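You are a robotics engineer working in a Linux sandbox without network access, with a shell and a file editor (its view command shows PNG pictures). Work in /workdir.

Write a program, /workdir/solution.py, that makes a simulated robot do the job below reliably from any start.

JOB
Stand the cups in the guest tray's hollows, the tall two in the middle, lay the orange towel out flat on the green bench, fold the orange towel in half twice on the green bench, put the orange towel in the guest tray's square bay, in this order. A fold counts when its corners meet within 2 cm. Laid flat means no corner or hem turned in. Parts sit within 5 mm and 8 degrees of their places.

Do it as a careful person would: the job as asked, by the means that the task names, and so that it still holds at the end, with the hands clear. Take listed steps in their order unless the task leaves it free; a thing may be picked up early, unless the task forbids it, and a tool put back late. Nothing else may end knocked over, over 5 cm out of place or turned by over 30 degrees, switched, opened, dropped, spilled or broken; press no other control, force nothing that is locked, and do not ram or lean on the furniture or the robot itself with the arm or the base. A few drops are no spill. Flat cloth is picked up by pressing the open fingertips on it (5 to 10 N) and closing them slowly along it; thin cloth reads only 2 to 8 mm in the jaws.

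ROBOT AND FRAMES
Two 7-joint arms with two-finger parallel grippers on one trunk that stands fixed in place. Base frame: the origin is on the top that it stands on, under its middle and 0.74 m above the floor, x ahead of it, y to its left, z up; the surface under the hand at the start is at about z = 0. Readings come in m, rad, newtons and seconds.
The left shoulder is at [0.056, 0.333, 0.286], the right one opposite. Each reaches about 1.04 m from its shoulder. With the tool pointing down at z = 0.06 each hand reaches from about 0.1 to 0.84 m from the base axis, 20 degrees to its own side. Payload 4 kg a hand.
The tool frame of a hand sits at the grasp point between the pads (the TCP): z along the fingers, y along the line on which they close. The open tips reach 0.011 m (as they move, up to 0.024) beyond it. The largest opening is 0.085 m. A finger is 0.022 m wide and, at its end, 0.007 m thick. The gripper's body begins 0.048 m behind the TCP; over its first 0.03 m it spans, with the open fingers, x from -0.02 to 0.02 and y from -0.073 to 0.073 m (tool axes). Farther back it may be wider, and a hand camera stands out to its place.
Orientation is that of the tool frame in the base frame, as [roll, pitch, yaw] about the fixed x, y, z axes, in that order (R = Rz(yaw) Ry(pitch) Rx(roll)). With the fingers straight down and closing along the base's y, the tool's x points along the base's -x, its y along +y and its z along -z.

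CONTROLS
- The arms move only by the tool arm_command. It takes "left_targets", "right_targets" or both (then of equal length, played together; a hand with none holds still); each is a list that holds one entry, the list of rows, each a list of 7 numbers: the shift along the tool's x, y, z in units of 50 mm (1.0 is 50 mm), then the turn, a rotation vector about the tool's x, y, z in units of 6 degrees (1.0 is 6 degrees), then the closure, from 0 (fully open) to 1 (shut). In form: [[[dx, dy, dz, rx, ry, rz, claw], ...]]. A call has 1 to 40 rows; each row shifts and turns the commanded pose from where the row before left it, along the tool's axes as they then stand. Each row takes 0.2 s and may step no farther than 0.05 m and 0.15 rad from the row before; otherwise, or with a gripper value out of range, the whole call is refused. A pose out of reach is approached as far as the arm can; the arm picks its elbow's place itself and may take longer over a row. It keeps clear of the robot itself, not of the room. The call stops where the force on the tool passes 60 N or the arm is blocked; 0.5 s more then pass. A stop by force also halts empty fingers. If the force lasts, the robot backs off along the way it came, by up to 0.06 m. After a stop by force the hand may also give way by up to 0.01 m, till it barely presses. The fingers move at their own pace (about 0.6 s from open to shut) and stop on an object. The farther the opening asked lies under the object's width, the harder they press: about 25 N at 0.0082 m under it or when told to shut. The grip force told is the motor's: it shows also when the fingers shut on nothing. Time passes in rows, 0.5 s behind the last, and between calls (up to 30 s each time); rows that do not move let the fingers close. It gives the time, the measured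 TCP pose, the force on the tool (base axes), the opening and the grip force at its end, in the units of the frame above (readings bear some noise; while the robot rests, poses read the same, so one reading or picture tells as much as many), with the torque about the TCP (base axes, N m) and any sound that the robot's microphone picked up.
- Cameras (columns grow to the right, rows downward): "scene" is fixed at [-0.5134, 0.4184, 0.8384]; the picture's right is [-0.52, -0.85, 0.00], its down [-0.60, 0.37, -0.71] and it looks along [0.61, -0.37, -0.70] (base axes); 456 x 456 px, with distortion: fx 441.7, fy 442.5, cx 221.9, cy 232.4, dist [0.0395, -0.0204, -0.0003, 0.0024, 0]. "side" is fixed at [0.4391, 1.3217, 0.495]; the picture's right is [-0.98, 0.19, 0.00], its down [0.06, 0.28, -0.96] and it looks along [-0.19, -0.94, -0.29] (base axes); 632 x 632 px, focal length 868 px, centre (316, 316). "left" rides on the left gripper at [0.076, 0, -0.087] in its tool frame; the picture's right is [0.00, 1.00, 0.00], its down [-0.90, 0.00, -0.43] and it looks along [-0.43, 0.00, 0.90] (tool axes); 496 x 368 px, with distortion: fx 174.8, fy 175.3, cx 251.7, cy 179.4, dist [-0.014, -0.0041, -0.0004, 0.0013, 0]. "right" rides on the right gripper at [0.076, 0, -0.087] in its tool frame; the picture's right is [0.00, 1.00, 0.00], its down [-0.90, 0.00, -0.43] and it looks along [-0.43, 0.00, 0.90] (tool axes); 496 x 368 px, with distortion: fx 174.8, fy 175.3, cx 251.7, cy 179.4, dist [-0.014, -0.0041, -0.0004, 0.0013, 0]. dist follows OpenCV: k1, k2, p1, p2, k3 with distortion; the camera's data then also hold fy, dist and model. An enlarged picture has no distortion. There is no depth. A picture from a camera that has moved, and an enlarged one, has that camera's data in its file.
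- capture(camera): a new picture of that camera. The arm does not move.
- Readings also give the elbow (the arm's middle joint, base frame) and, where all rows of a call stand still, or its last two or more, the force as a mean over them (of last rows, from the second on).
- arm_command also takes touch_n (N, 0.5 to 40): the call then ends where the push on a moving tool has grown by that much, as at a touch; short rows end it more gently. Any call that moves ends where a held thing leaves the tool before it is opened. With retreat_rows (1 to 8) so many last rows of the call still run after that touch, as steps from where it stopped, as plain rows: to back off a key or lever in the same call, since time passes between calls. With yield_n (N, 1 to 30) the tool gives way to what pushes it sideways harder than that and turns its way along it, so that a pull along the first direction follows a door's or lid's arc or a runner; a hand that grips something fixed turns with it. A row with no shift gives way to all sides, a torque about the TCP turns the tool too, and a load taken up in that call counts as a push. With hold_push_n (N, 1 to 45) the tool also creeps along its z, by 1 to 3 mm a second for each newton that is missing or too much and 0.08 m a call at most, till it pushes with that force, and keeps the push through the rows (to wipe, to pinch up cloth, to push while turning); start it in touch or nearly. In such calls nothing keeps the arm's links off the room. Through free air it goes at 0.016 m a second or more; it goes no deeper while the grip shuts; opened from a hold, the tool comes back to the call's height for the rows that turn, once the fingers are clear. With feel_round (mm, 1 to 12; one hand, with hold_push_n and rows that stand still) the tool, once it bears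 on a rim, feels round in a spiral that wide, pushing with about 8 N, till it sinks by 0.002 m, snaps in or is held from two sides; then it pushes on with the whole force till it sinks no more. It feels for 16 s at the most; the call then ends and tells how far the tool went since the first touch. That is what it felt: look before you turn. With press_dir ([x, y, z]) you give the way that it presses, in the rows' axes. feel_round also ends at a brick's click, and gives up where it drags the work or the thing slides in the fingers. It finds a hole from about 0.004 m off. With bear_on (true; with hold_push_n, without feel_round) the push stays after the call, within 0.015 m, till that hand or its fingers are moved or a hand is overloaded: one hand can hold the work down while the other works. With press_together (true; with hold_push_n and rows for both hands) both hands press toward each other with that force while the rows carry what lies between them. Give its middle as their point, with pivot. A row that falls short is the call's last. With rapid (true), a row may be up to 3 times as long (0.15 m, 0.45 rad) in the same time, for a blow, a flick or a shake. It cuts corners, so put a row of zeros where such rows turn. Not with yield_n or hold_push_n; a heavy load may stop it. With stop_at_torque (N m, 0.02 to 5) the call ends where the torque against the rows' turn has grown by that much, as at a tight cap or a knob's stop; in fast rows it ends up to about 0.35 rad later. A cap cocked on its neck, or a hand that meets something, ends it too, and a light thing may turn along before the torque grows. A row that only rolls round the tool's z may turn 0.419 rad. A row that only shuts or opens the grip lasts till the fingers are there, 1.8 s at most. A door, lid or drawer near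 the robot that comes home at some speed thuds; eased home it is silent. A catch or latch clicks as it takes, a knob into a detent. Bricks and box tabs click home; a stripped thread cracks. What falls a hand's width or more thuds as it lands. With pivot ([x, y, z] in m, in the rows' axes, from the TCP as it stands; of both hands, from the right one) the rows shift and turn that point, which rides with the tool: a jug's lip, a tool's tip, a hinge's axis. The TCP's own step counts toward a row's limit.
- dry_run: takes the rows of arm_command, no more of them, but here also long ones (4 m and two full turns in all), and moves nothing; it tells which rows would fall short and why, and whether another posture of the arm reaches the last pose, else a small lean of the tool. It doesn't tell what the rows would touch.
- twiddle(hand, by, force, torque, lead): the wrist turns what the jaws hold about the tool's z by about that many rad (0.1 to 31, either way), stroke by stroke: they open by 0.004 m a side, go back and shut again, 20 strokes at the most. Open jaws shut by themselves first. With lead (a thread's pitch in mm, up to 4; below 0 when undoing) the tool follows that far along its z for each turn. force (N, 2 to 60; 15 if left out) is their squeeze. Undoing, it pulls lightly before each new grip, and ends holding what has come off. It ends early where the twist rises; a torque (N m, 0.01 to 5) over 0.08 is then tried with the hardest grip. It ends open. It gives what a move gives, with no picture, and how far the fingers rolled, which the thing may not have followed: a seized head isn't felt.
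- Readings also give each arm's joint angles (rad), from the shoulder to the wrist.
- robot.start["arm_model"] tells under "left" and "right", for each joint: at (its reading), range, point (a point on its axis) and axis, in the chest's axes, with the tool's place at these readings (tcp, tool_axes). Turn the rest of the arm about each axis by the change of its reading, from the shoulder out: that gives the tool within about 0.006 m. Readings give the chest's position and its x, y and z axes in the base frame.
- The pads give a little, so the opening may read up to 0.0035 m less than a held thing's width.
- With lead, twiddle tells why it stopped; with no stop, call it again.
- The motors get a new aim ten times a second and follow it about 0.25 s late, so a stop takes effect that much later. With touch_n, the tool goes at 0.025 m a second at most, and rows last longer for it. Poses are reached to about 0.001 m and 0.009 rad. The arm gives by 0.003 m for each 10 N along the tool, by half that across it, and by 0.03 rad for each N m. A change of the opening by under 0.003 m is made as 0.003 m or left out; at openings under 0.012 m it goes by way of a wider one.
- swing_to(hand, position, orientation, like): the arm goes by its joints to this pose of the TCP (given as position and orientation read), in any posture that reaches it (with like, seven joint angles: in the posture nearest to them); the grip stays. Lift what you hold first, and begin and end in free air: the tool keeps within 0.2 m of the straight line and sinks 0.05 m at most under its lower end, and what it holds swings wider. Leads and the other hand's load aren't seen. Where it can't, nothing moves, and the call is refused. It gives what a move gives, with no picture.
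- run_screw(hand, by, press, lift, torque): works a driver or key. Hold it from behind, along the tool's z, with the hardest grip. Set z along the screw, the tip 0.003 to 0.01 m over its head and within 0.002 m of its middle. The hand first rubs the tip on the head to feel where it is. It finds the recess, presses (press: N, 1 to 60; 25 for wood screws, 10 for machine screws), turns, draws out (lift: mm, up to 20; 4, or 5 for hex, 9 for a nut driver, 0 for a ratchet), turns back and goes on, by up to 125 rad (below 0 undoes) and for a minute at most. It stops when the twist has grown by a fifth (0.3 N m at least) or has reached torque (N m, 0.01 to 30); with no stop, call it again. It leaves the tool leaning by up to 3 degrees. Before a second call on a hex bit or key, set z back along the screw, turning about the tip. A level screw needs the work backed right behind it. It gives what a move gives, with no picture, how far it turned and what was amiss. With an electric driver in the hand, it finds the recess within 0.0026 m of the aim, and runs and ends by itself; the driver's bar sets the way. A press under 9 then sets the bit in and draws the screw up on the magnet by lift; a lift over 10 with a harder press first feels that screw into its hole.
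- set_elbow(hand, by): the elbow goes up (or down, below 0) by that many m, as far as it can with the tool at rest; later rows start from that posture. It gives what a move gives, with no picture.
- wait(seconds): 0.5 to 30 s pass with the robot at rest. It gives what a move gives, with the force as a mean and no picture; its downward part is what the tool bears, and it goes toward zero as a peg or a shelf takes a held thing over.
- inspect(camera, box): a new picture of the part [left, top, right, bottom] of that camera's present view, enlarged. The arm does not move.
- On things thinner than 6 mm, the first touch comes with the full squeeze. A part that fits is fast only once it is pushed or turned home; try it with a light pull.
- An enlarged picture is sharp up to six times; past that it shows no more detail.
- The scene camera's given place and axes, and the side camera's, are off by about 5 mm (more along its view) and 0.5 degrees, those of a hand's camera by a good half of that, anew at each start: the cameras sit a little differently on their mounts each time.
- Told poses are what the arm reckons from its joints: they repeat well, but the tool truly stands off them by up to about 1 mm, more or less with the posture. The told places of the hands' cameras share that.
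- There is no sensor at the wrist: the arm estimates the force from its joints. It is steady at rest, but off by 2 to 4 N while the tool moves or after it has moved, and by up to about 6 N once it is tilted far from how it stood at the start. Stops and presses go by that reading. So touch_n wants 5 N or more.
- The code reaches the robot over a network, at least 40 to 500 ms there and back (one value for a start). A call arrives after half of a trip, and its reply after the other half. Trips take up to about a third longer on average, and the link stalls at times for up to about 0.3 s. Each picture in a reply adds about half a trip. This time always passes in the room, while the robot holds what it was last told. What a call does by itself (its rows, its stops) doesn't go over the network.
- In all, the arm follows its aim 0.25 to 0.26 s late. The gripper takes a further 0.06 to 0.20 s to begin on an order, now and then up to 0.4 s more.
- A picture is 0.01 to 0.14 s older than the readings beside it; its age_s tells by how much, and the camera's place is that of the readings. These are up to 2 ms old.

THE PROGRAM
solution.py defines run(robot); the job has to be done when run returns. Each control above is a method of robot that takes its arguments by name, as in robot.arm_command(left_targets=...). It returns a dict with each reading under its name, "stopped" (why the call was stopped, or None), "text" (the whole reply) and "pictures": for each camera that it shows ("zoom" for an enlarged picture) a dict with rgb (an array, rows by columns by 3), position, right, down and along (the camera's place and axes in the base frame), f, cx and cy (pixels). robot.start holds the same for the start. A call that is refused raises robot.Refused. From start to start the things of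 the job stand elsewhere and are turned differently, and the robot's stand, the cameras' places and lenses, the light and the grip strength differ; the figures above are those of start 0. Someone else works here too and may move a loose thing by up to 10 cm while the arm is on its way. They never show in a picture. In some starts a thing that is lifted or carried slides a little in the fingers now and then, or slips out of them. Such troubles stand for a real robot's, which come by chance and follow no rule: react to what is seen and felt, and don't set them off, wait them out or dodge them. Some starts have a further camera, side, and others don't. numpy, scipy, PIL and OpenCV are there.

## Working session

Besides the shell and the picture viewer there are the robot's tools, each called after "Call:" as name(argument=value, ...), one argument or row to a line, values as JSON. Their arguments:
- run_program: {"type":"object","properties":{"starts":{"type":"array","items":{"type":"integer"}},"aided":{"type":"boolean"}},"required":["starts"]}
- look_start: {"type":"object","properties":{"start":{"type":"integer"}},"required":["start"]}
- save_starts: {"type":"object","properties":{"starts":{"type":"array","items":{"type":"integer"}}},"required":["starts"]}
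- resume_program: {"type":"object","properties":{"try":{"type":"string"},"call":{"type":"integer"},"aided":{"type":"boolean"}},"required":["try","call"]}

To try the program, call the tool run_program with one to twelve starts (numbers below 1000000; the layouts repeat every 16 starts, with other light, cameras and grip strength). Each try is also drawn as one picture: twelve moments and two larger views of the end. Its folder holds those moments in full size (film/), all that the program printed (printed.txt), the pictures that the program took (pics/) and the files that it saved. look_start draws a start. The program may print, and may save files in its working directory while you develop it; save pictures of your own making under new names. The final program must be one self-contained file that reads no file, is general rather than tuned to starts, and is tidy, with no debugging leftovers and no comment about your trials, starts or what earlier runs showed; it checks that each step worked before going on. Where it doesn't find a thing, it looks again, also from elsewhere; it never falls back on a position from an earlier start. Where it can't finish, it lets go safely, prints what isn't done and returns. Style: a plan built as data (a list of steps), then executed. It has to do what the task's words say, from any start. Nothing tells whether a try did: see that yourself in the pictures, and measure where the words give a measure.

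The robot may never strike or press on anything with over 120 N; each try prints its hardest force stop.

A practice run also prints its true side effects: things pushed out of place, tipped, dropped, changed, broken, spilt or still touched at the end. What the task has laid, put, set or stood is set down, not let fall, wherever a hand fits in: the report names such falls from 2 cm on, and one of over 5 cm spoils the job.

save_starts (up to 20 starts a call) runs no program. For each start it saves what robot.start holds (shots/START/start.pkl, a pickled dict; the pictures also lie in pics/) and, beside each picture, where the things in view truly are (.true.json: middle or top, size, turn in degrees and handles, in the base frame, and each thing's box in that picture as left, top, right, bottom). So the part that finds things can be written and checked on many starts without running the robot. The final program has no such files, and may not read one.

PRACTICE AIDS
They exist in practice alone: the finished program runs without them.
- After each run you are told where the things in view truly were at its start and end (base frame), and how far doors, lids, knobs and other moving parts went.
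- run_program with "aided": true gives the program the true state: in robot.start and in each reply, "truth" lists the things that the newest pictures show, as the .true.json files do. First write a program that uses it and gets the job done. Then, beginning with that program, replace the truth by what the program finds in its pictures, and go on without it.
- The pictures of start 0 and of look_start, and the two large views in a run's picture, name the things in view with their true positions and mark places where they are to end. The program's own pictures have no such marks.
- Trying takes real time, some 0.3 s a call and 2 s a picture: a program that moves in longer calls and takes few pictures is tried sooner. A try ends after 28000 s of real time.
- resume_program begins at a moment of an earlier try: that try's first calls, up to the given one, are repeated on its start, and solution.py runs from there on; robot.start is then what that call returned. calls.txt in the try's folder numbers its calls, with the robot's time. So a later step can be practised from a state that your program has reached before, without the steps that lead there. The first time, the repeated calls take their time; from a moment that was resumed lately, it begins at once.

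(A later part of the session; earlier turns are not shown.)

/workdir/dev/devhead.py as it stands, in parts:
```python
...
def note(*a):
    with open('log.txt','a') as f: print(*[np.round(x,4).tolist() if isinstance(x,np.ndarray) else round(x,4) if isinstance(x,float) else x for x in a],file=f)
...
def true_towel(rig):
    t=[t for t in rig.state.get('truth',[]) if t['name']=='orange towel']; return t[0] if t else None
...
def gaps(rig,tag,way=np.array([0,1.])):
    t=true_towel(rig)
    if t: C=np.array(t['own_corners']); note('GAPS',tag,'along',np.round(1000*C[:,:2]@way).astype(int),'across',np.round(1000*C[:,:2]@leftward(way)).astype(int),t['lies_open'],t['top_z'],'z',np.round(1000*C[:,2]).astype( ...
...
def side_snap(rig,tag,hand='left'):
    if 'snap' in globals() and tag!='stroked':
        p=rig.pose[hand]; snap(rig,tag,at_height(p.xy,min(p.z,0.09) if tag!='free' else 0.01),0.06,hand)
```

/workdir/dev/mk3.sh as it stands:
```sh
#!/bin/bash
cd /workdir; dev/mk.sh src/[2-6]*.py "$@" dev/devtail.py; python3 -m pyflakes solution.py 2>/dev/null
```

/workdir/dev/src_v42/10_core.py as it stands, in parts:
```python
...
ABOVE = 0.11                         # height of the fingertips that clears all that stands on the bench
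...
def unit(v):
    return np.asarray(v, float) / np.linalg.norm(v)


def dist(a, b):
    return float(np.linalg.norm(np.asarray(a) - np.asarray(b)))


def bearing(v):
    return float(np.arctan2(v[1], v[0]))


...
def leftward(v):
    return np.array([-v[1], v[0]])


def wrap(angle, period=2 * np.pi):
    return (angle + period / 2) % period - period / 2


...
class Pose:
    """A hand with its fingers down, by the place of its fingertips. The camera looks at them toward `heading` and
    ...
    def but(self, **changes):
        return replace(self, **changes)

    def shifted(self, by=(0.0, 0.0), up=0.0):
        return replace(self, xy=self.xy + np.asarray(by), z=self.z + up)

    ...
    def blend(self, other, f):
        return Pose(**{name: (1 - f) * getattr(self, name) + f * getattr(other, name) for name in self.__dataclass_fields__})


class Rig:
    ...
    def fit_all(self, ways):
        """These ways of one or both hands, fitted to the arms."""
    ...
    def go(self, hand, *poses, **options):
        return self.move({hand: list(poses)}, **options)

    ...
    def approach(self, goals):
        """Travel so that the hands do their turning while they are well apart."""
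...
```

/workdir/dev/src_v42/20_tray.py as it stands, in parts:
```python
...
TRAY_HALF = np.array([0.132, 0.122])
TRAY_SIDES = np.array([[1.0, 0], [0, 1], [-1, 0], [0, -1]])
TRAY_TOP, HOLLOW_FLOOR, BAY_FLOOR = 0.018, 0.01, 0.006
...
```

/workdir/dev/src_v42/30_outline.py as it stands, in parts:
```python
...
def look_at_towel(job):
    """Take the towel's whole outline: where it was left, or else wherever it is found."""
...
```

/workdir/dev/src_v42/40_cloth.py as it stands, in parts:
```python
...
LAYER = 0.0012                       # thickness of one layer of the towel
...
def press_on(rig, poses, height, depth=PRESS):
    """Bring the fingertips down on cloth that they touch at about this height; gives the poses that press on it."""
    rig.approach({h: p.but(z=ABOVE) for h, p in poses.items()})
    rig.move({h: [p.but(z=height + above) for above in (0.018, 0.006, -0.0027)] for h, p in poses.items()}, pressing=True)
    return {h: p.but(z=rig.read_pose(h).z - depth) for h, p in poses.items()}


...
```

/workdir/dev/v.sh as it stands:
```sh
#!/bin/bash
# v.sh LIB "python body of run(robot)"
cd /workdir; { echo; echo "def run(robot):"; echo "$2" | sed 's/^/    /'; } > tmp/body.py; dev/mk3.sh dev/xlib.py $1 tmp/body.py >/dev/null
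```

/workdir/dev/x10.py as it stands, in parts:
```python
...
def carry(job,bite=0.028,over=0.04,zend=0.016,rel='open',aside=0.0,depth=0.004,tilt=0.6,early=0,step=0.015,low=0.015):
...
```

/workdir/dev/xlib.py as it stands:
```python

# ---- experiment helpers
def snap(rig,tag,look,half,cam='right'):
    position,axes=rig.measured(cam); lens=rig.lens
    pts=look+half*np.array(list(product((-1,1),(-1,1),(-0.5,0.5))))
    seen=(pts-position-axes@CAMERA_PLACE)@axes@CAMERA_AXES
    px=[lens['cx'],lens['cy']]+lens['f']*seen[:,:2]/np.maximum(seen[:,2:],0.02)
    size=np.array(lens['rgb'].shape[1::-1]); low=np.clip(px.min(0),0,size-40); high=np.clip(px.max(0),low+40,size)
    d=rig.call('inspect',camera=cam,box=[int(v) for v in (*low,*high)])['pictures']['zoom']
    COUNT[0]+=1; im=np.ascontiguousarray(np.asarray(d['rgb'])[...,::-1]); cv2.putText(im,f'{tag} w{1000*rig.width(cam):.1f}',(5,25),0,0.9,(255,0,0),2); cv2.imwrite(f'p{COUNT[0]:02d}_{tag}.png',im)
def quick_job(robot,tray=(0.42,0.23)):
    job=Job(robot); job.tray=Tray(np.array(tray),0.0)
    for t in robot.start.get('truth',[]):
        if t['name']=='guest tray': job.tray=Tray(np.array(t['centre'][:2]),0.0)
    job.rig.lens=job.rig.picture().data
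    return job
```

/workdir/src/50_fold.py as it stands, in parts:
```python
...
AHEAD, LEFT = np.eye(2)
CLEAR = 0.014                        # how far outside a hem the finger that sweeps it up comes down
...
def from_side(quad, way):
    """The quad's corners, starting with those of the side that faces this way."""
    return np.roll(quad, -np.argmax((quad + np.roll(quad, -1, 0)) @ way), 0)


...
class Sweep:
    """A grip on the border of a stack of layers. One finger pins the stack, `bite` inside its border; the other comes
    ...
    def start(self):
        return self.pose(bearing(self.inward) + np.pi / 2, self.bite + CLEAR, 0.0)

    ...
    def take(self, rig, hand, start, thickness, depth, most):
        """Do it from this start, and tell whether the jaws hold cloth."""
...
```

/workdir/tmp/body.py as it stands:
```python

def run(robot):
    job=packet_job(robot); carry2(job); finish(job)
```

View /workdir/tmp/m.png

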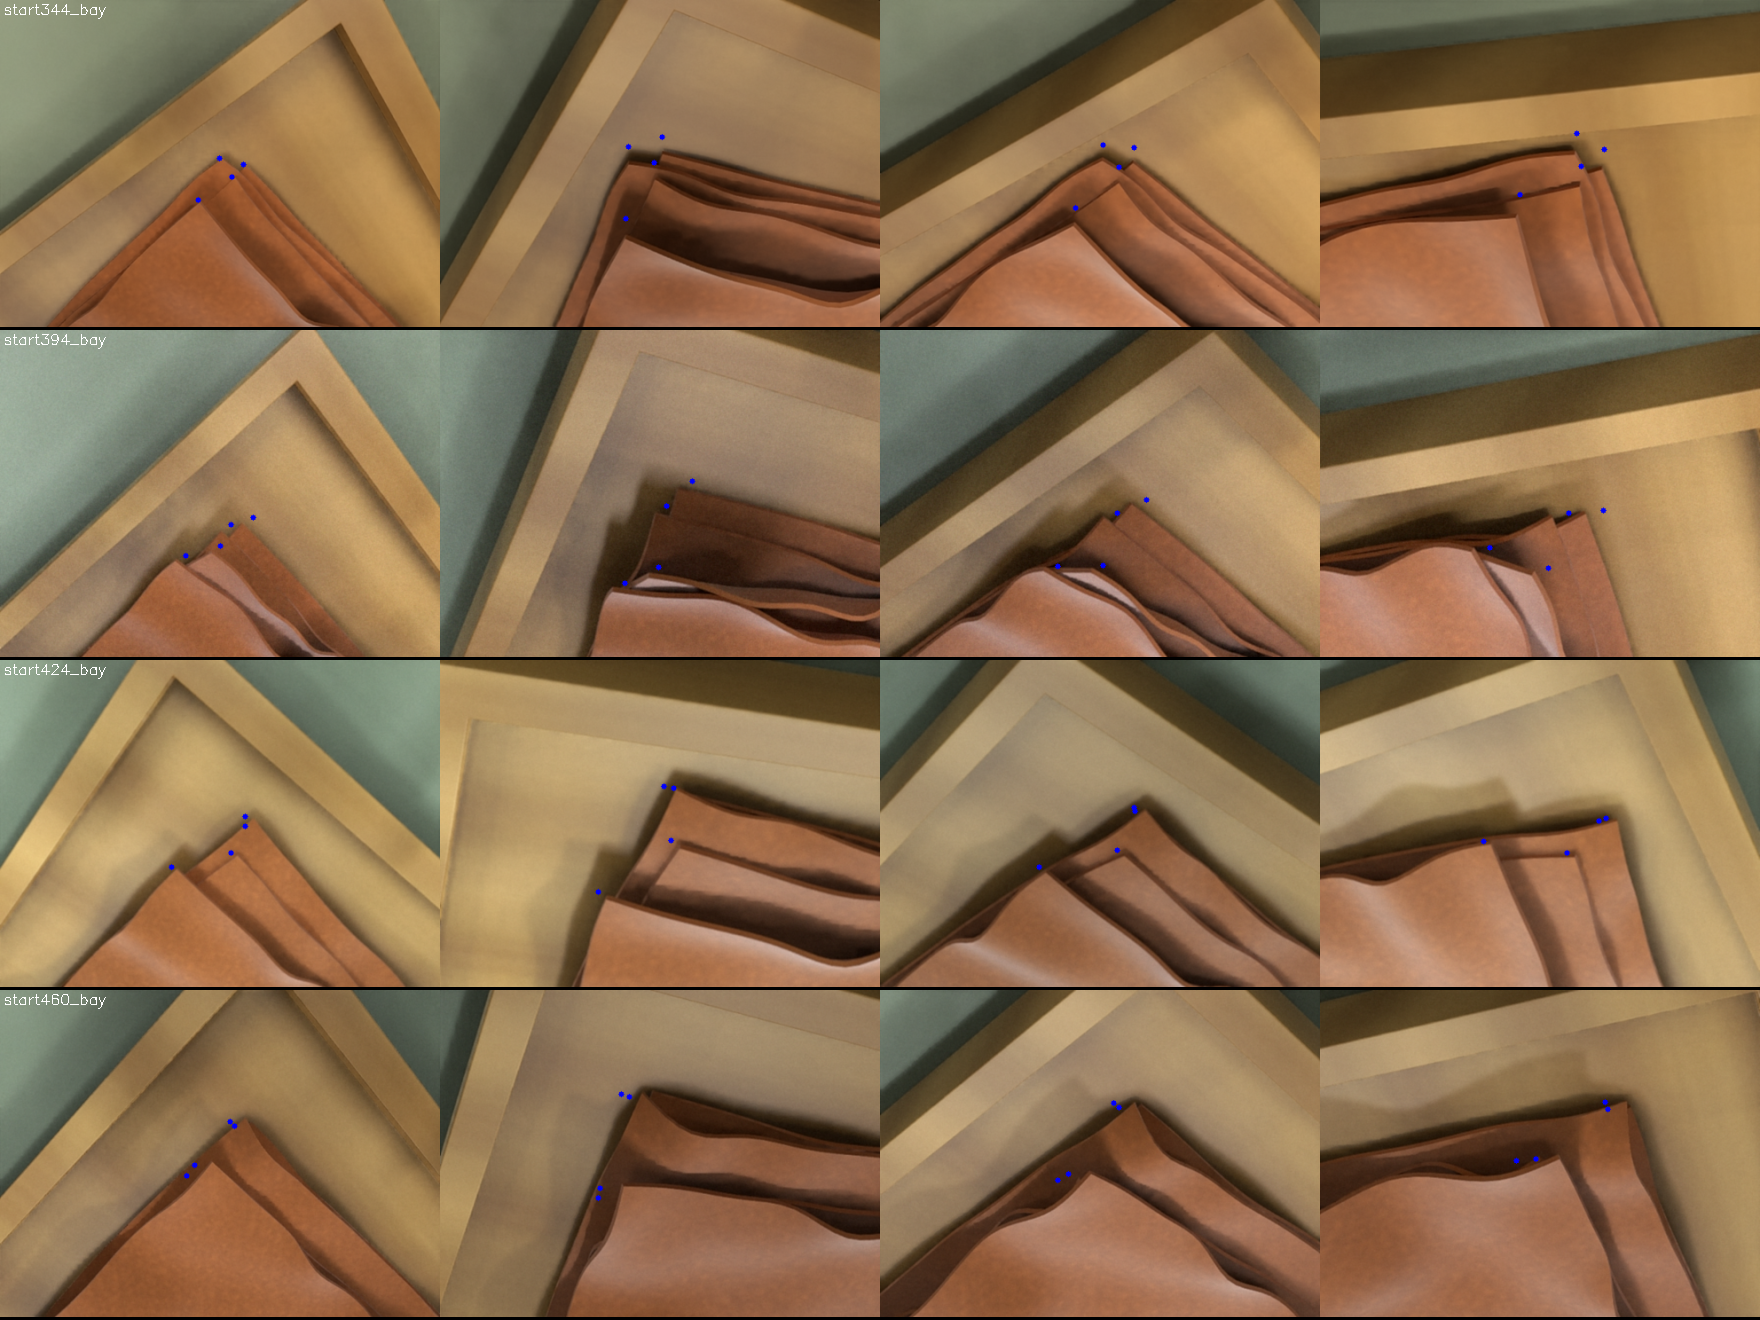

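```bash
cd /workdir && python3 dev/trk.py 041 | grep -v viewed | cut -c1-130 | head -120; ls runs | tail -30 | tr '\n' ' '
```

```text
041_start0
  fold1    [-6, 5, 0] [6, 0, 0]
    SIZE [139, 274, 137, 274] [5, 6, 2, 0]
    VAR 0.042
    HELD [0.0039]
  2        [377, -217, 1] [-5, 4, 0] [5, 17, 21] [-5, -4, 8] top 0.036 gap 27/23
    SIZE [138, 139, 138, 136] [5, 2, 1, 4]
    VAR 0.05
    HELD [0.009]
  pinched  [376, -220, 1] [-6, 4, 0] [4, 18, 21] [-6, -4, 8] top 0.035 gap 28/24
  lifted   [403, -48, 1] [-7, 3, 0] [6, 31, 18] [-5, 3, 8] top 0.067 gap 36/32
  laid     [404, 133, 7] [-5, 6, 0] [8, 36, 18] [-1, 5, 8] top 0.037 gap 41/37
  bay      [405, 135, 7] [-6, 7, 0] [3, 59, 16] [-2, 6, 7] top 0.041 gap 61/59
    SIZE [138, 170, 141, 145] [18, 6, 3, 8]
    BAY [9, -5] [1, -5] 10
041_start1
  fold1    [6, -3, 6] [0, -5, 7]
    SIZE [138, 279, 138, 279] [1, 1, 1, 10]
    VAR 0.05
    HELD [0.0033]
  2        [487, -257, 1] [6, -2, 6] [-20, 2, 9] [-19, 19, 23] top 0.035 gap 37/33
    SIZE [136, 145, 137, 139] [6, 2, 0, 5]
    VAR 0.05
    HELD [0.0104]
  pinched  [488, -261, 1] [6, -2, 6] [-20, 0, 9] [-19, 18, 23] top 0.032 gap 36/32
  lifted   [516, -22, 1] [6, -2, 5] [-20, 0, 8] [-17, 15, 19] top 0.068 gap 32/29
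  laid     [514, 164, 7] [7, 0, 6] [-19, 4, 10] [-16, 23, 23] top 0.039 gap 37/33
  bay      [514, 164, 7] [7, 0, 6] [-20, 7, 9] [-17, 38, 27] top 0.042 gap 50/45
    SIZE [141, 145, 138, 150] [6, 3, 1, 6]
    BAY [1, 5] [1, 8] 2
041_start3
  fold1    [5, -1, 3] [0, -3, 3]
    SIZE [277, 136, 278, 134] [1, 3, 8, 2]
    VAR 0.05
    HELD [0.0032]
  2        [482, -213, 1] [5, 0, 2] [-5, -11, 0] [-18, -11, 5] top 0.032 gap 26/25
    SIZE [135, 136, 137, 135] [0, 11, 3, 4]
    VAR 0.036
    HELD [0.0032]
  pinched  [484, -216, 1] [5, 0, 1] [-5, -11, 1] [-17, -7, 8] top 0.041 gap 24/23
  lifted   [529, -26, 1] [4, 0, 1] [-4, -6, 4] [-18, 0, 10] top 0.064 gap 24/22
  laid     [532, 170, 7] [4, 2, 1] [-4, -1, 4] [-18, 5, 11] top 0.049 gap 24/22
  bay      [532, 170, 7] [4, 1, 1] [-4, -1, 4] [-17, 8, 12] top 0.043 gap 25/22
    SIZE [137, 144, 139, 137] [8, 2, 3, 4]
    BAY [9, 3] [11, 2] 6
041_start4
  fold1    [6, 0, 1] [-2, -4, 12]
    SIZE [138, 275, 135, 276] [1, 1, 4, 5]
    VAR 0.042
    HELD [0.0048]
  2        [482, -218, 1] [6, 0, 1] [6, 0, 3] [1, 2, 12] top 0.018 gap 12/6
    SIZE [140, 139, 134, 139] [6, 2, 5, 1]
    VAR 0.05
    HELD [0.0103]
  pinched  [478, -224, 1] [6, -1, 1] [6, -1, 2] [1, 0, 10] top 0.027 gap 10/6
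  lifted   [511, -30, 1] [6, -1, 1] [6, -1, 3] [8, 9, 8] top 0.069 gap 14/12
  laid     [513, 155, 7] [4, -1, 1] [5, 4, 4] [10, 16, 9] top 0.038 gap 21/19
  bay      [513, 156, 7] [4, -1, 1] [5, 4, 4] [10, 16, 9] top 0.022 gap 21/19
    SIZE [139, 148, 139, 137] [3, 7, 2, 2]
    BAY [-1, -4] [3, -3] -3
041_start5
  fold1    [6, 3, 1] [-1, -3, 14]
    SIZE [134, 275, 136, 275] [2, 1, 6, 5]
    VAR 0.05
    HELD [0.0032]
  2        [481, -218, 1] [6, 2, 0] [0, 0, 2] [1, 9, 14] top 0.021 gap 17/9
    SIZE [139, 133, 135, 140] [1, 2, 6, 3]
    VAR 0.05
    HELD [0.0097]
  pinched  [485, -223, 1] [6, 3, 0] [1, 1, 1] [1, 10, 13] top 0.03 gap 16/10
  lifted   [526, -21, 1] [5, 4, 0] [2, 1, 1] [3, 18, 6] top 0.073 gap 19/18
  laid     [527, 166, 7] [5, 6, 0] [0, 4, 2] [3, 25, 10] top 0.043 gap 27/25
  bay      [527, 166, 7] [5, 5, 0] [-4, 14, 4] [6, 52, 6] top 0.034 gap 53/52
    SIZE [146, 148, 134, 156] [1, 3, 5, 9]
    BAY [5, 0] [3, 4] 7
041_start6
  fold1    [11, 0, 6] [-8, -7, 2]
    SIZE [136, 272, 134, 270] [4, 2, 0, 2]
    VAR 0.042
    HELD [0.0036]
  2        [358, -222, 1] [8, -1, 4] [10, -2, 5] [14, 6, 12] top 0.024 gap 19/15
    SIZE [139, 138, 139, 134] [2, 4, 3, 3]
    VAR 0.036
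    HELD [0.01]
  pinched  [358, -228, 1] [8, 0, 4] [10, -2, 5] [10, 8, 10] top 0.026 gap 16/13
  lifted   [336, -38, 1] [9, -1, 4] [10, -2, 5] [10, 9, 11] top 0.053 gap 17/13
  laid     [336, 157, 7] [8, 0, 4] [9, -1, 5] [7, 12, 11] top 0.036 gap 18/14
  bay      [336, 158, 7] [8, 0, 4] [11, 5, 5] [7, 34, 15] top 0.037 gap 38/35
    SIZE [149, 136, 143, 136] [1, 1, 1, 2]
    BAY [-2, 4] [2, 3] -1
041_start7
  fold1    [5, 0, 3] [-4, -4, 2]
    SIZE [135, 276, 139, 278] [2, 1, 4, 2]
    VAR 0.05
    HELD [0.004]
  2        [485, -202, 1] [4, 0, 2] [5, -26, 2] [3, -16, 4] top 0.018 gap 27/26
    SIZE [139, 150, 142, 151] [3, 10, 5, 3]
    VAR 0.036
    HELD [0.0036]
  pinched  [485, -201, 1] [5, -1, 2] [5, -29, 2] [3, -18, 4] top 0.033 gap 29/29
  lifted   [517, -8, 1] [4, 0, 2] [5, -27, 2] [3, -17, 4] top 0.063 gap 28/27
  laid     [516, 185, 7] [3, 10, 2] [3, -18, 1] [4, -7, 3] top 0.045 gap 28/28
  bay      [516, 188, 7] [3, 10, 1] [2, -17, 3] [18, 19, 3] top 0.029 gap 39/39
    SIZE [144, 161, 157, 136] [18, 21, 3, 2]
    BAY [9, 14] [5, 22] 0
041_start8
  fold1    [4, -4, 1] [-2, -7, 3]
    SIZE [138, 270, 134, 280] [1, 1, 5, 7]
    VAR 0.042
    HELD [0.0035]
  2        [483, -211, 2] [4, -4, 1] [3, -4, 5] [4, -3, 11] top 0.02 gap 12/6
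    SIZE [138, 137, 138, 133] [2, 3, 2, 3]
    VAR 0.05
    HELD [0.0039]
  pinched  [473, -224, 2] [3, -4, 1] [2, -3, 5] [4, 0, 10] top 0.032 gap 11/5
  lifted   [515, -21, 1] [3, -4, 1] [3, 0, 4] [4, 4, 9] top 0.077 gap 11/8
  laid     [512, 159, 8] [2, 0, 2] [1, 6, 6] [4, 12, 10] top 0.044 gap 16/13
  bay      [512, 160, 9] [1, 0, 2] [-2, 14, 10] [14, 43, 4] top 0.028 gap 45/45
    SIZE [146, 141, 151, 136] [3, 6, 4, 4]
    BAY [2, 6] [4, 10] -5
042_start1 042_start10 042_start11 042_start14 042_start3 042_start4 042_start5 042_start6 042_start7 042_start8 042_start9 043_start10 044_start10 045_start10 046_start10 047_start10 048_start10 049_start33 049_start34 049_start35 049_start36 049_start37 049_start39 049_start41 049_start42 049_start43 049_start44 049_start46 049_start48 050_start10 
```

View /workdir/start0/pics/000_scene.png

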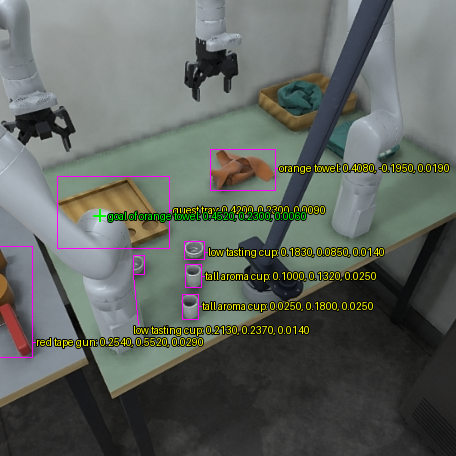

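```bash
cd /workdir && cat >> dev/x10.py <<'EOF'
def drag(job,inside,by,floor,depth=0.001,opening=0.07,z=None,aside=0.0):
    rig=job.rig; t=true_towel(rig); note('VAR drag',inside,by,depth,opening,z)
    C=np.array(t['own_corners']); hem=C[:,1].max(); xy=np.array([C[:,0].mean()+job.laid.onward*(0.069-aside),hem+inside]); by=np.array(by)
    ps=rig.fit_all({'left':[Pose(p,0.0,np.pi/2,opening) for p in (xy,xy+by)]})['left']
    if z is None: z=press_on(rig,{'left':ps[0]},floor+2.7*LAYER+0.001,depth)['left'].z
    else: rig.approach({'left':ps[0].but(z=ABOVE)}); rig.go('left',ps[0].but(z=floor+0.03),ps[0].but(z=floor+z)); z=floor+z
    gaps(rig,'pressed')
    rig.go('left',ps[0].but(z=z),ps[1].but(z=z),ps[1].but(z=z),step=0.005,pressing=True); gaps(rig,'dragged')
    rig.go('left',ps[1].but(z=z+0.004),ps[1].but(z=0.04),ps[1].but(z=0.11)); gaps(rig,'off')
def drags(job):
    drag(job,0.025,(0,-0.02),0.0)
    drag(job,0.025,(0,0.02),0.0)
    drag(job,0.025,(0,-0.02),0.0,0.003)
    drag(job,0.1,(0,0.02),0.0,0.001)
    drag(job,0.1,(0,-0.02),0.0,0.001)
    look_at_towel(job); carry(job,bite=0.029,aside=0.025)
    drag(job,0.11,(0,-0.02),BAY_FLOOR,z=0.0055)
    drag(job,0.025,(0,-0.02),BAY_FLOOR)
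EOF
dev/v.sh dev/x10.py "job=packet_job(robot); drags(job); finish(job)"
```

```text
(no output)
```

Call:
resume_program(
  try="041_start10",
  call=53,
  aided=true,
)

```text
start 10: the program ran to its end; ended at 235 s after 45 calls; force stops 0; side effects: none; picture: runs/051_start10/film.png
truly, at the start (base frame, m): low tasting cup middle [0.24, 0.305, 0.014], turned 94.0 degrees; tall aroma cup middle [0.233, 0.245, 0.025], turned -179.0 degrees; tall aroma cup middle [0.215, 0.121, 0.025], turned -152.0 degrees; low tasting cup middle [0.048, 0.151, 0.014], turned 37.0 degrees; orange towel middle [0.375, -0.149, 0.015], its own corners [[0.401, -0.065, 0.002], [0.353, -0.127, 0.001], [0.272, -0.215, 0.001], [0.48, -0.139, 0.002]], 24% lying open; green bench top [0.345, -0.195, 0.0], turned -90.0 degrees; guest tray's square bay top [0.452, 0.23, 0.006], turned -90.0 degrees; guest tray middle [0.42, 0.23, 0.009], turned -90.0 degrees
truly, at the end (base frame, m): low tasting cup middle [0.24, 0.305, 0.014], turned 94.0 degrees; tall aroma cup middle [0.233, 0.245, 0.025], turned -179.0 degrees; tall aroma cup middle [0.215, 0.121, 0.025], turned -152.0 degrees; low tasting cup middle [0.048, 0.151, 0.014], turned 37.0 degrees; orange towel middle [0.46, 0.189, 0.011], its own corners [[0.525, 0.137, 0.019], [0.523, 0.121, 0.009], [0.528, 0.121, 0.014], [0.525, 0.133, 0.019]], 27% lying open; green bench top [0.345, -0.195, 0.0], turned -90.0 degrees; guest tray's square bay top [0.452, 0.23, 0.006], turned -90.0 degrees; folded teal t-shirt middle [0.33, -0.61, 0.031], turned -89.0 degrees; folded teal t-shirt middle [0.34, -0.606, 0.01], turned -91.0 degrees; guest tray middle [0.42, 0.23, 0.009], turned -90.0 degrees; teal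 t-shirt middle [0.629, -0.624, 0.032], its own corners (two of the hem, then the upper outer ends) [[0.611, -0.685, 0.007], [0.605, -0.625, 0.006], [0.609, -0.542, 0.006], [0.662, -0.693, 0.006]], the middle of its top edge [0.649, -0.57, 0.011], 22% lying open; bamboo basket middle [0.62, -0.63, 0.03], turned -90.0 degrees
```

```bash
cd /workdir; python3 dev/trk.py 051; grep -E "^  t" runs/051_start10/log.txt | cut -c1-100 | head -24
```

```text
051_start10
  2        [483, -219, 1] [5, -2, 3] [-2, 6, 7] [-2, 9, 9] top 0.018 gap 14/13
    SIZE [140, 141, 138, 139] [7, 2, 3, 3]
    VAR drag 0.025 (0, -0.02) 0.001 0.07 None
  pressed  [483, -219, 1] [5, -2, 2] [-1, 5, 6] [-1, 9, 8] top 0.018 gap 14/13
  dragged  [483, -238, 1] [5, -3, 2] [-2, 5, 6] [-2, 9, 8] top 0.018 gap 15/14
  off      [483, -238, 1] [4, -2, 2] [-2, 5, 7] [-2, 9, 8] top 0.018 gap 14/13
    VAR drag 0.025 (0, 0.02) 0.001 0.07 None
  pressed  [483, -238, 1] [5, -3, 2] [-2, 5, 6] [-1, 10, 8] top 0.018 gap 16/14
  dragged  [483, -219, 1] [5, -2, 2] [-1, 6, 6] [-1, 10, 8] top 0.018 gap 15/13
  off      [483, -218, 1] [5, -3, 2] [-2, 5, 7] [-2, 9, 8] top 0.018 gap 15/14
    VAR drag 0.025 (0, -0.02) 0.003 0.07 None
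  pressed  [483, -219, 1] [5, -2, 2] [-1, 6, 6] [-1, 11, 8] top 0.018 gap 16/14
  dragged  [484, -238, 1] [5, -2, 2] [-1, 6, 6] [-1, 11, 8] top 0.018 gap 16/14
  off      [483, -237, 1] [5, -3, 2] [-1, 5, 7] [-2, 9, 9] top 0.018 gap 16/14
    VAR drag 0.1 (0, 0.02) 0.001 0.07 None
  pressed  [483, -237, 1] [5, -2, 2] [-1, 5, 6] [-2, 9, 8] top 0.016 gap 14/13
  dragged  [484, -219, 1] [4, -2, 2] [-2, 6, 6] [-3, 10, 8] top 0.016 gap 15/14
  off      [483, -216, 1] [4, -2, 2] [-2, 5, 6] [-2, 9, 9] top 0.016 gap 14/13
    VAR drag 0.1 (0, -0.02) 0.001 0.07 None
  pressed  [483, -216, 1] [4, -2, 2] [-2, 5, 6] [-2, 9, 8] top 0.016 gap 14/13
  dragged  [483, -234, 1] [4, -2, 2] [-2, 5, 6] [-2, 9, 8] top 0.016 gap 14/13
  off      [483, -234, 1] [4, -2, 2] [-2, 5, 6] [-2, 9, 8] top 0.016 gap 14/13
  2        [483, -234, 1] [4, -2, 2] [-2, 5, 6] [-2, 9, 8] top 0.016 gap 14/13
    SIZE [140, 144, 138, 137] [7, 4, 3, 3]
    VAR 0.029 0.04 0.016 open 0.025 0 0.015
    HELD [0.006]
  pinched  [472, -245, 1] [4, -3, 2] [1, 6, 5] [1, 10, 9] top 0.024 gap 15/13
  up       [520, -44, 1] [4, -2, 3] [2, 14, 5] [1, 16, 7] top 0.056 gap 19/18
  over     [526, 22, 1] [4, -1, 2] [2, 16, 5] [1, 18, 6] top 0.055 gap 20/19
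  laid     [525, 147, 7] [4, 1, 3] [2, 18, 5] [1, 21, 8] top 0.032 gap 22/21
  open     [525, 147, 7] [3, 1, 3] [2, 18, 5] [1, 22, 8] top 0.025 gap 23/22
  free     [525, 147, 7] [3, 1, 3] [2, 18, 5] [1, 22, 8] top 0.025 gap 23/22
    VAR drag 0.11 (0, -0.02) 0.001 0.07 0.0055
  pressed  [524, 146, 7] [4, 1, 3] [3, 18, 5] [2, 25, 9] top 0.022 gap 27/25
  dragged  [523, 127, 7] [4, 0, 3] [3, 18, 5] [2, 24, 9] top 0.022 gap 26/24
  off      [523, 126, 7] [4, 0, 3] [3, 18, 5] [2, 24, 9] top 0.022 gap 26/24
    VAR drag 0.025 (0, -0.02) 0.001 0.07 None
  pressed  [523, 126, 7] [4, 0, 3] [3, 18, 5] [2, 24, 9] top 0.021 gap 26/24
  dragged  [523, 121, 9] [5, 0, 5] [2, 10, 13] [1, 13, 12] top 0.024 gap 18/14
  off      [523, 121, 9] [5, 0, 5] [2, 12, 10] [2, 16, 10] top 0.023 gap 19/16
  bay      [523, 121, 9] [5, 0, 5] [2, 12, 10] [2, 16, 10] top 0.023 gap 19/16
    SIZE [139, 137, 140, 139] [2, 3, 0, 3]
    BAY [5, -40] [8, -41] 0
  t 153.1 arm | l [0.4408,-0.1494,0.3408] F[-0.3,0.4,0.3] w0.0853 g0.1 ez0.57 q[0.8,0.8,-0.3,0.5,0.2
  t 157.2 arm | l [0.4148,-0.1849,0.1262] F[-1.2,0.3,1.3] w0.0705 g0.2 ez0.55 q[1.0,0.9,0.1,1.0,-0.0
  t 158.8 arm | l [0.415,-0.1861,0.0201] F[-1.0,1.2,5.0] w0.0707 g0.9 ez0.50 q[1.0,1.0,0.1,1.1,-0.1,
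  t 160.5 arm | l [0.4143,-0.2054,0.0205] F[-1.2,1.8,3.7] w0.0707 g0.6 ez0.49 q[1.0,1.1,0.1,1.0,-0.1
  t 161.9 arm | l [0.4142,-0.205,0.1268] F[-1.3,0.1,0.4] w0.0705 g0.1 ez0.53 q[1.0,0.9,0.1,0.9,-0.0,
  t 163.9 arm | l [0.4139,-0.2046,0.1263] F[-0.5,-0.5,0.7] w0.0705 g0.0 ez0.53 q[1.0,0.9,0.1,0.9,-0.
  t 165.4 arm | l [0.4137,-0.204,0.0202] F[0.0,-0.7,4.6] w0.0707 g0.9 ez0.49 q[1.0,1.1,0.1,1.0,-0.1,
  t 167.2 arm | l [0.4141,-0.1836,0.0203] F[-1.7,-1.8,3.0] w0.0707 g0.5 ez0.50 q[1.0,1.0,0.1,1.1,-0.
  t 168.6 arm | l [0.4142,-0.183,0.1267] F[-0.9,0.0,0.5] w0.0705 g0.0 ez0.55 q[1.0,0.9,0.1,1.0,-0.0,
  t 170.5 arm | l [0.4138,-0.184,0.1266] F[-0.9,0.4,0.6] w0.0705 g0.0 ez0.55 q[1.0,0.9,0.1,1.0,-0.0,
  t 172.1 arm | l [0.4149,-0.1847,0.0203] F[-1.1,-0.8,5.0] w0.0707 g1.0 ez0.50 q[1.0,1.0,0.1,1.1,-0.
  t 173.9 arm | l [0.4151,-0.2045,0.0198] F[-1.0,4.1,6.2] w0.0707 g0.9 ez0.49 q[1.0,1.1,0.1,1.0,-0.1
  t 175.2 arm | l [0.4142,-0.2037,0.127] F[-0.3,0.5,0.3] w0.0705 g0.1 ez0.53 q[1.0,0.9,0.1,0.9,-0.0,
  t 177.2 arm | l [0.4148,-0.1282,0.1265] F[-0.9,-0.7,0.8] w0.0705 g0.0 ez0.58 q[0.9,0.8,0.1,1.3,-0.
  t 178.8 arm | l [0.4141,-0.1292,0.0195] F[-0.9,1.6,5.6] w0.0707 g0.8 ez0.53 q[0.9,0.9,0.0,1.3,-0.0
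  t 180.6 arm | l [0.4146,-0.1103,0.0197] F[-2.3,-1.9,5.6] w0.0707 g1.1 ez0.54 q[0.9,0.9,0.0,1.4,-0.
  t 182.1 arm | l [0.4145,-0.1081,0.1262] F[-1.3,-0.7,1.1] w0.0705 g0.0 ez0.59 q[0.9,0.8,0.1,1.3,-0.
  t 184.0 arm | l [0.4141,-0.107,0.1268] F[-1.4,-0.7,0.7] w0.0705 g0.1 ez0.59 q[0.9,0.8,0.1,1.3,-0.0
  t 185.6 arm | l [0.4141,-0.1081,0.0198] F[-1.5,0.6,5.3] w0.0707 g1.3 ez0.54 q[0.9,0.9,0.0,1.4,-0.0
  t 187.4 arm | l [0.4143,-0.1272,0.0195] F[0.0,2.0,4.3] w0.0707 g1.0 ez0.54 q[0.9,0.9,0.0,1.3,-0.0,
  t 188.7 arm | l [0.4142,-0.1266,0.1268] F[-1.1,0.0,-0.6] w0.0705 g0.0 ez0.58 q[0.9,0.8,0.1,1.3,-0.
  t 192.7 arm | l [0.4384,-0.1494,0.3401] F[0.0,0.2,0.3] w0.0848 g0.1 ez0.57 q[0.8,0.8,-0.3,0.5,0.3,
  t 200.3 arm | l [0.4451,-0.1005,0.1317] F[-1.2,0.0,1.5] w0.0425 g0.0 ez0.59 q[1.0,0.8,0.4,1.3,-0.3
  t 201.9 arm | l [0.4451,-0.1008,0.024] F[-1.6,-0.8,4.7] w0.0428 g0.4 ez0.54 q[1.0,0.9,0.3,1.4,-0.4
```

```bash
cd /workdir && cat >> dev/x10.py <<'EOF'
def haul(job,opening=0.06,lead=0.01,aside=0.02,bay=False,over=0.032,depth=0.003,back=0.008):
    rig=job.rig; note('VAR haul',opening,lead,aside,over,depth)
    way = max(TRAY_SIDES @ job.tray.axes, key=lambda side: side @ LEFT)
    a, b, c, d = from_side(job.towel.quad, way)
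    aside*=job.laid.onward; inward=leftward(unit(b - a))
    sweep = Sweep((a + b) / 2+aside*unit(b-a)+(lead+CLEAR)*inward, inward, opening-CLEAR, 0.0)
    lifted = Pose(sweep.pin + 0.015 * way, 0.015, sweep.start.heading, 0.0)
    floor=BAY_FLOOR*bay
    end = Pose(job.tray.bay + way * (dist(a + b, c + d) / 4 - opening-lead)+aside*leftward(way) if bay else sweep.pin+0.1*way, floor+0.0022,
               lifted.heading + wrap(bearing(-way) - bearing(sweep.inward)), 0.0)
    rim = (end.xy - job.tray.centre) @ way + TRAY_HALF[1] if bay else 0.03
    apart=end.shifted(way*opening/2).but(opening=opening)
    off=[end.blend(apart,f) for f in np.linspace(0,1,9)]+[apart.shifted(up=up) for up in (0,0.003,0.02,0.08)]
    poses = rig.fit_all({"left": [sweep.start, lifted] + [end.shifted(-way * run).but(z=z) for run, z in (
        (rim + 0.03, over), (rim - 0.03, over), (-back, floor+0.02), (0, floor+0.008))]+off})["left"]
    if not sweep.take(rig, "left", poses[0], 2.7 * LAYER, depth, 0.03): return
    job.towel_left = (job.tray.bay if bay else job.towel.centre+0.1*way), 0.14
    rig.go("left", *poses[1:4], step=0.015); gaps(rig, 'up'); side_snap(rig,'up')
    rig.go("left", *poses[4:7], step=0.012,pressing=True); gaps(rig, 'laid'); side_snap(rig,'laid')
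    rig.go("left", *poses[7:], step=0.015); gaps(rig, 'free')
def hauls(job):
    haul(job,0.06,0.012,0.015); look_at_towel(job)
    haul(job,0.06,0.012,0.0,bay=True)
EOF
dev/v.sh dev/x10.py "job=packet_job(robot); hauls(job); finish(job)"
```

```text
(no output)
```

Call:
resume_program(
  try="041_start10",
  call=53,
  aided=true,
)

```text
start 10: the program ran to its end; ended at 197 s after 25 calls; force stops 0; side effects: none; picture: runs/052_start10/film.png
truly, at the start (base frame, m): low tasting cup middle [0.24, 0.305, 0.014], turned 94.0 degrees; tall aroma cup middle [0.233, 0.245, 0.025], turned -179.0 degrees; tall aroma cup middle [0.215, 0.121, 0.025], turned -152.0 degrees; low tasting cup middle [0.048, 0.151, 0.014], turned 37.0 degrees; orange towel middle [0.375, -0.149, 0.015], its own corners [[0.401, -0.065, 0.002], [0.353, -0.127, 0.001], [0.272, -0.215, 0.001], [0.48, -0.139, 0.002]], 24% lying open; green bench top [0.345, -0.195, 0.0], turned -90.0 degrees; guest tray's square bay top [0.452, 0.23, 0.006], turned -90.0 degrees; guest tray middle [0.42, 0.23, 0.009], turned -90.0 degrees
truly, at the end (base frame, m): low tasting cup middle [0.24, 0.305, 0.014], turned 94.0 degrees; tall aroma cup middle [0.233, 0.245, 0.025], turned -179.0 degrees; tall aroma cup middle [0.215, 0.121, 0.025], turned -152.0 degrees; low tasting cup middle [0.048, 0.151, 0.014], turned 37.0 degrees; orange towel middle [0.452, 0.216, 0.012], its own corners [[0.512, 0.161, 0.014], [0.513, 0.146, 0.007], [0.517, 0.148, 0.01], [0.513, 0.158, 0.013]], 25% lying open; green bench top [0.345, -0.195, 0.0], turned -90.0 degrees; guest tray's square bay top [0.452, 0.23, 0.006], turned -90.0 degrees; folded teal t-shirt middle [0.33, -0.61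, 0.031], turned -89.0 degrees; folded teal t-shirt middle [0.34, -0.606, 0.01], turned -91.0 degrees; guest tray middle [0.42, 0.23, 0.009], turned -90.0 degrees; teal t-shirt middle [0.629, -0.624, 0.032], its own corners (two of the hem, then the upper outer ends) [[0.611, -0.685, 0.007], [0.605, -0.625, 0.006], [0.609, -0.542, 0.006], [0.662, -0.693, 0.006]], the middle of its top edge [0.649, -0.57, 0.011], 22% lying open; bamboo basket middle [0.62, -0.63, 0.03], turned -90.0 degrees
```

```bash
cd /workdir; python3 dev/trk.py 052; ls runs/052_start10; python3 - <<'EOF'
import cv2,glob,numpy as np
fs=sorted(glob.glob('/workdir/runs/052_start10/[pv]*.png'),key=lambda f:f.split('/')[-1][1:3])
ims=[]
for f in fs:
    im=cv2.imread(f); s=400/max(im.shape[:2]); im=cv2.resize(im,None,fx=s,fy=s); t=np.zeros((400,400,3),np.uint8); t[:im.shape[0],:im.shape[1]]=im; ims.append(t)
while len(ims)%5: ims.append(ims[0]*0)
cv2.imwrite('/workdir/tmp/m.png',np.vstack([np.hstack(ims[i:i+5]) for i in range(0,len(ims),5)]))
EOF
```

```text
052_start10
  2        [483, -219, 1] [5, -2, 3] [-2, 6, 7] [-2, 9, 9] top 0.018 gap 14/13
    SIZE [140, 140, 136, 139] [7, 1, 4, 3]
    VAR haul 0.06 0.012 0.015 0.032 0.003
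    HELD [0.012]
  pinched  [483, -233, 1] [5, -1, 3] [-2, 6, 6] [-2, 11, 8] top 0.035 gap 15/14
  up       [483, -127, 1] [5, -2, 1] [-2, 8, 4] [-1, 11, 5] top 0.049 gap 15/14
  laid     [481, -135, 1] [5, -2, 2] [-1, 8, 5] [0, 11, 7] top 0.039 gap 15/14
  free     [487, -110, 1] [5, -2, 3] [-1, 7, 5] [-1, 10, 7] top 0.017 gap 14/13
  2        [487, -110, 1] [5, -2, 3] [-1, 7, 5] [-1, 10, 7] top 0.017 gap 14/13
    SIZE [138, 138, 141, 139] [2, 7, 2, 5]
    VAR haul 0.06 0.012 0.0 0.032 0.003
    HELD [0.0065]
  pinched  [489, -121, 1] [4, -2, 2] [-2, 7, 6] [-2, 11, 7] top 0.04 gap 15/14
  up       [515, 65, 1] [4, 0, 1] [-1, 9, 3] [-2, 10, 5] top 0.062 gap 12/12
  laid     [514, 145, 7] [5, 2, 3] [0, 11, 5] [-1, 14, 7] top 0.044 gap 16/14
  free     [513, 146, 7] [4, 2, 3] [0, 12, 6] [-1, 15, 7] top 0.031 gap 17/15
  bay      [513, 146, 7] [4, 2, 3] [0, 12, 6] [-1, 15, 7] top 0.031 gap 17/15
    SIZE [131, 141, 133, 143] [6, 0, 6, 8]
    BAY [-3, -14] [0, -14] 0
calls.txt
film
film.png
log.txt
p02_pinched.png
p03_up.png
p04_laid.png
p06_pinched.png
p07_up.png
p08_laid.png
pics
printed.txt
solution.py
v01_fold2.pkl
v01_fold2.png
v05_fold2.pkl
v05_fold2.png
v09_bay.pkl
v09_bay.png
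```

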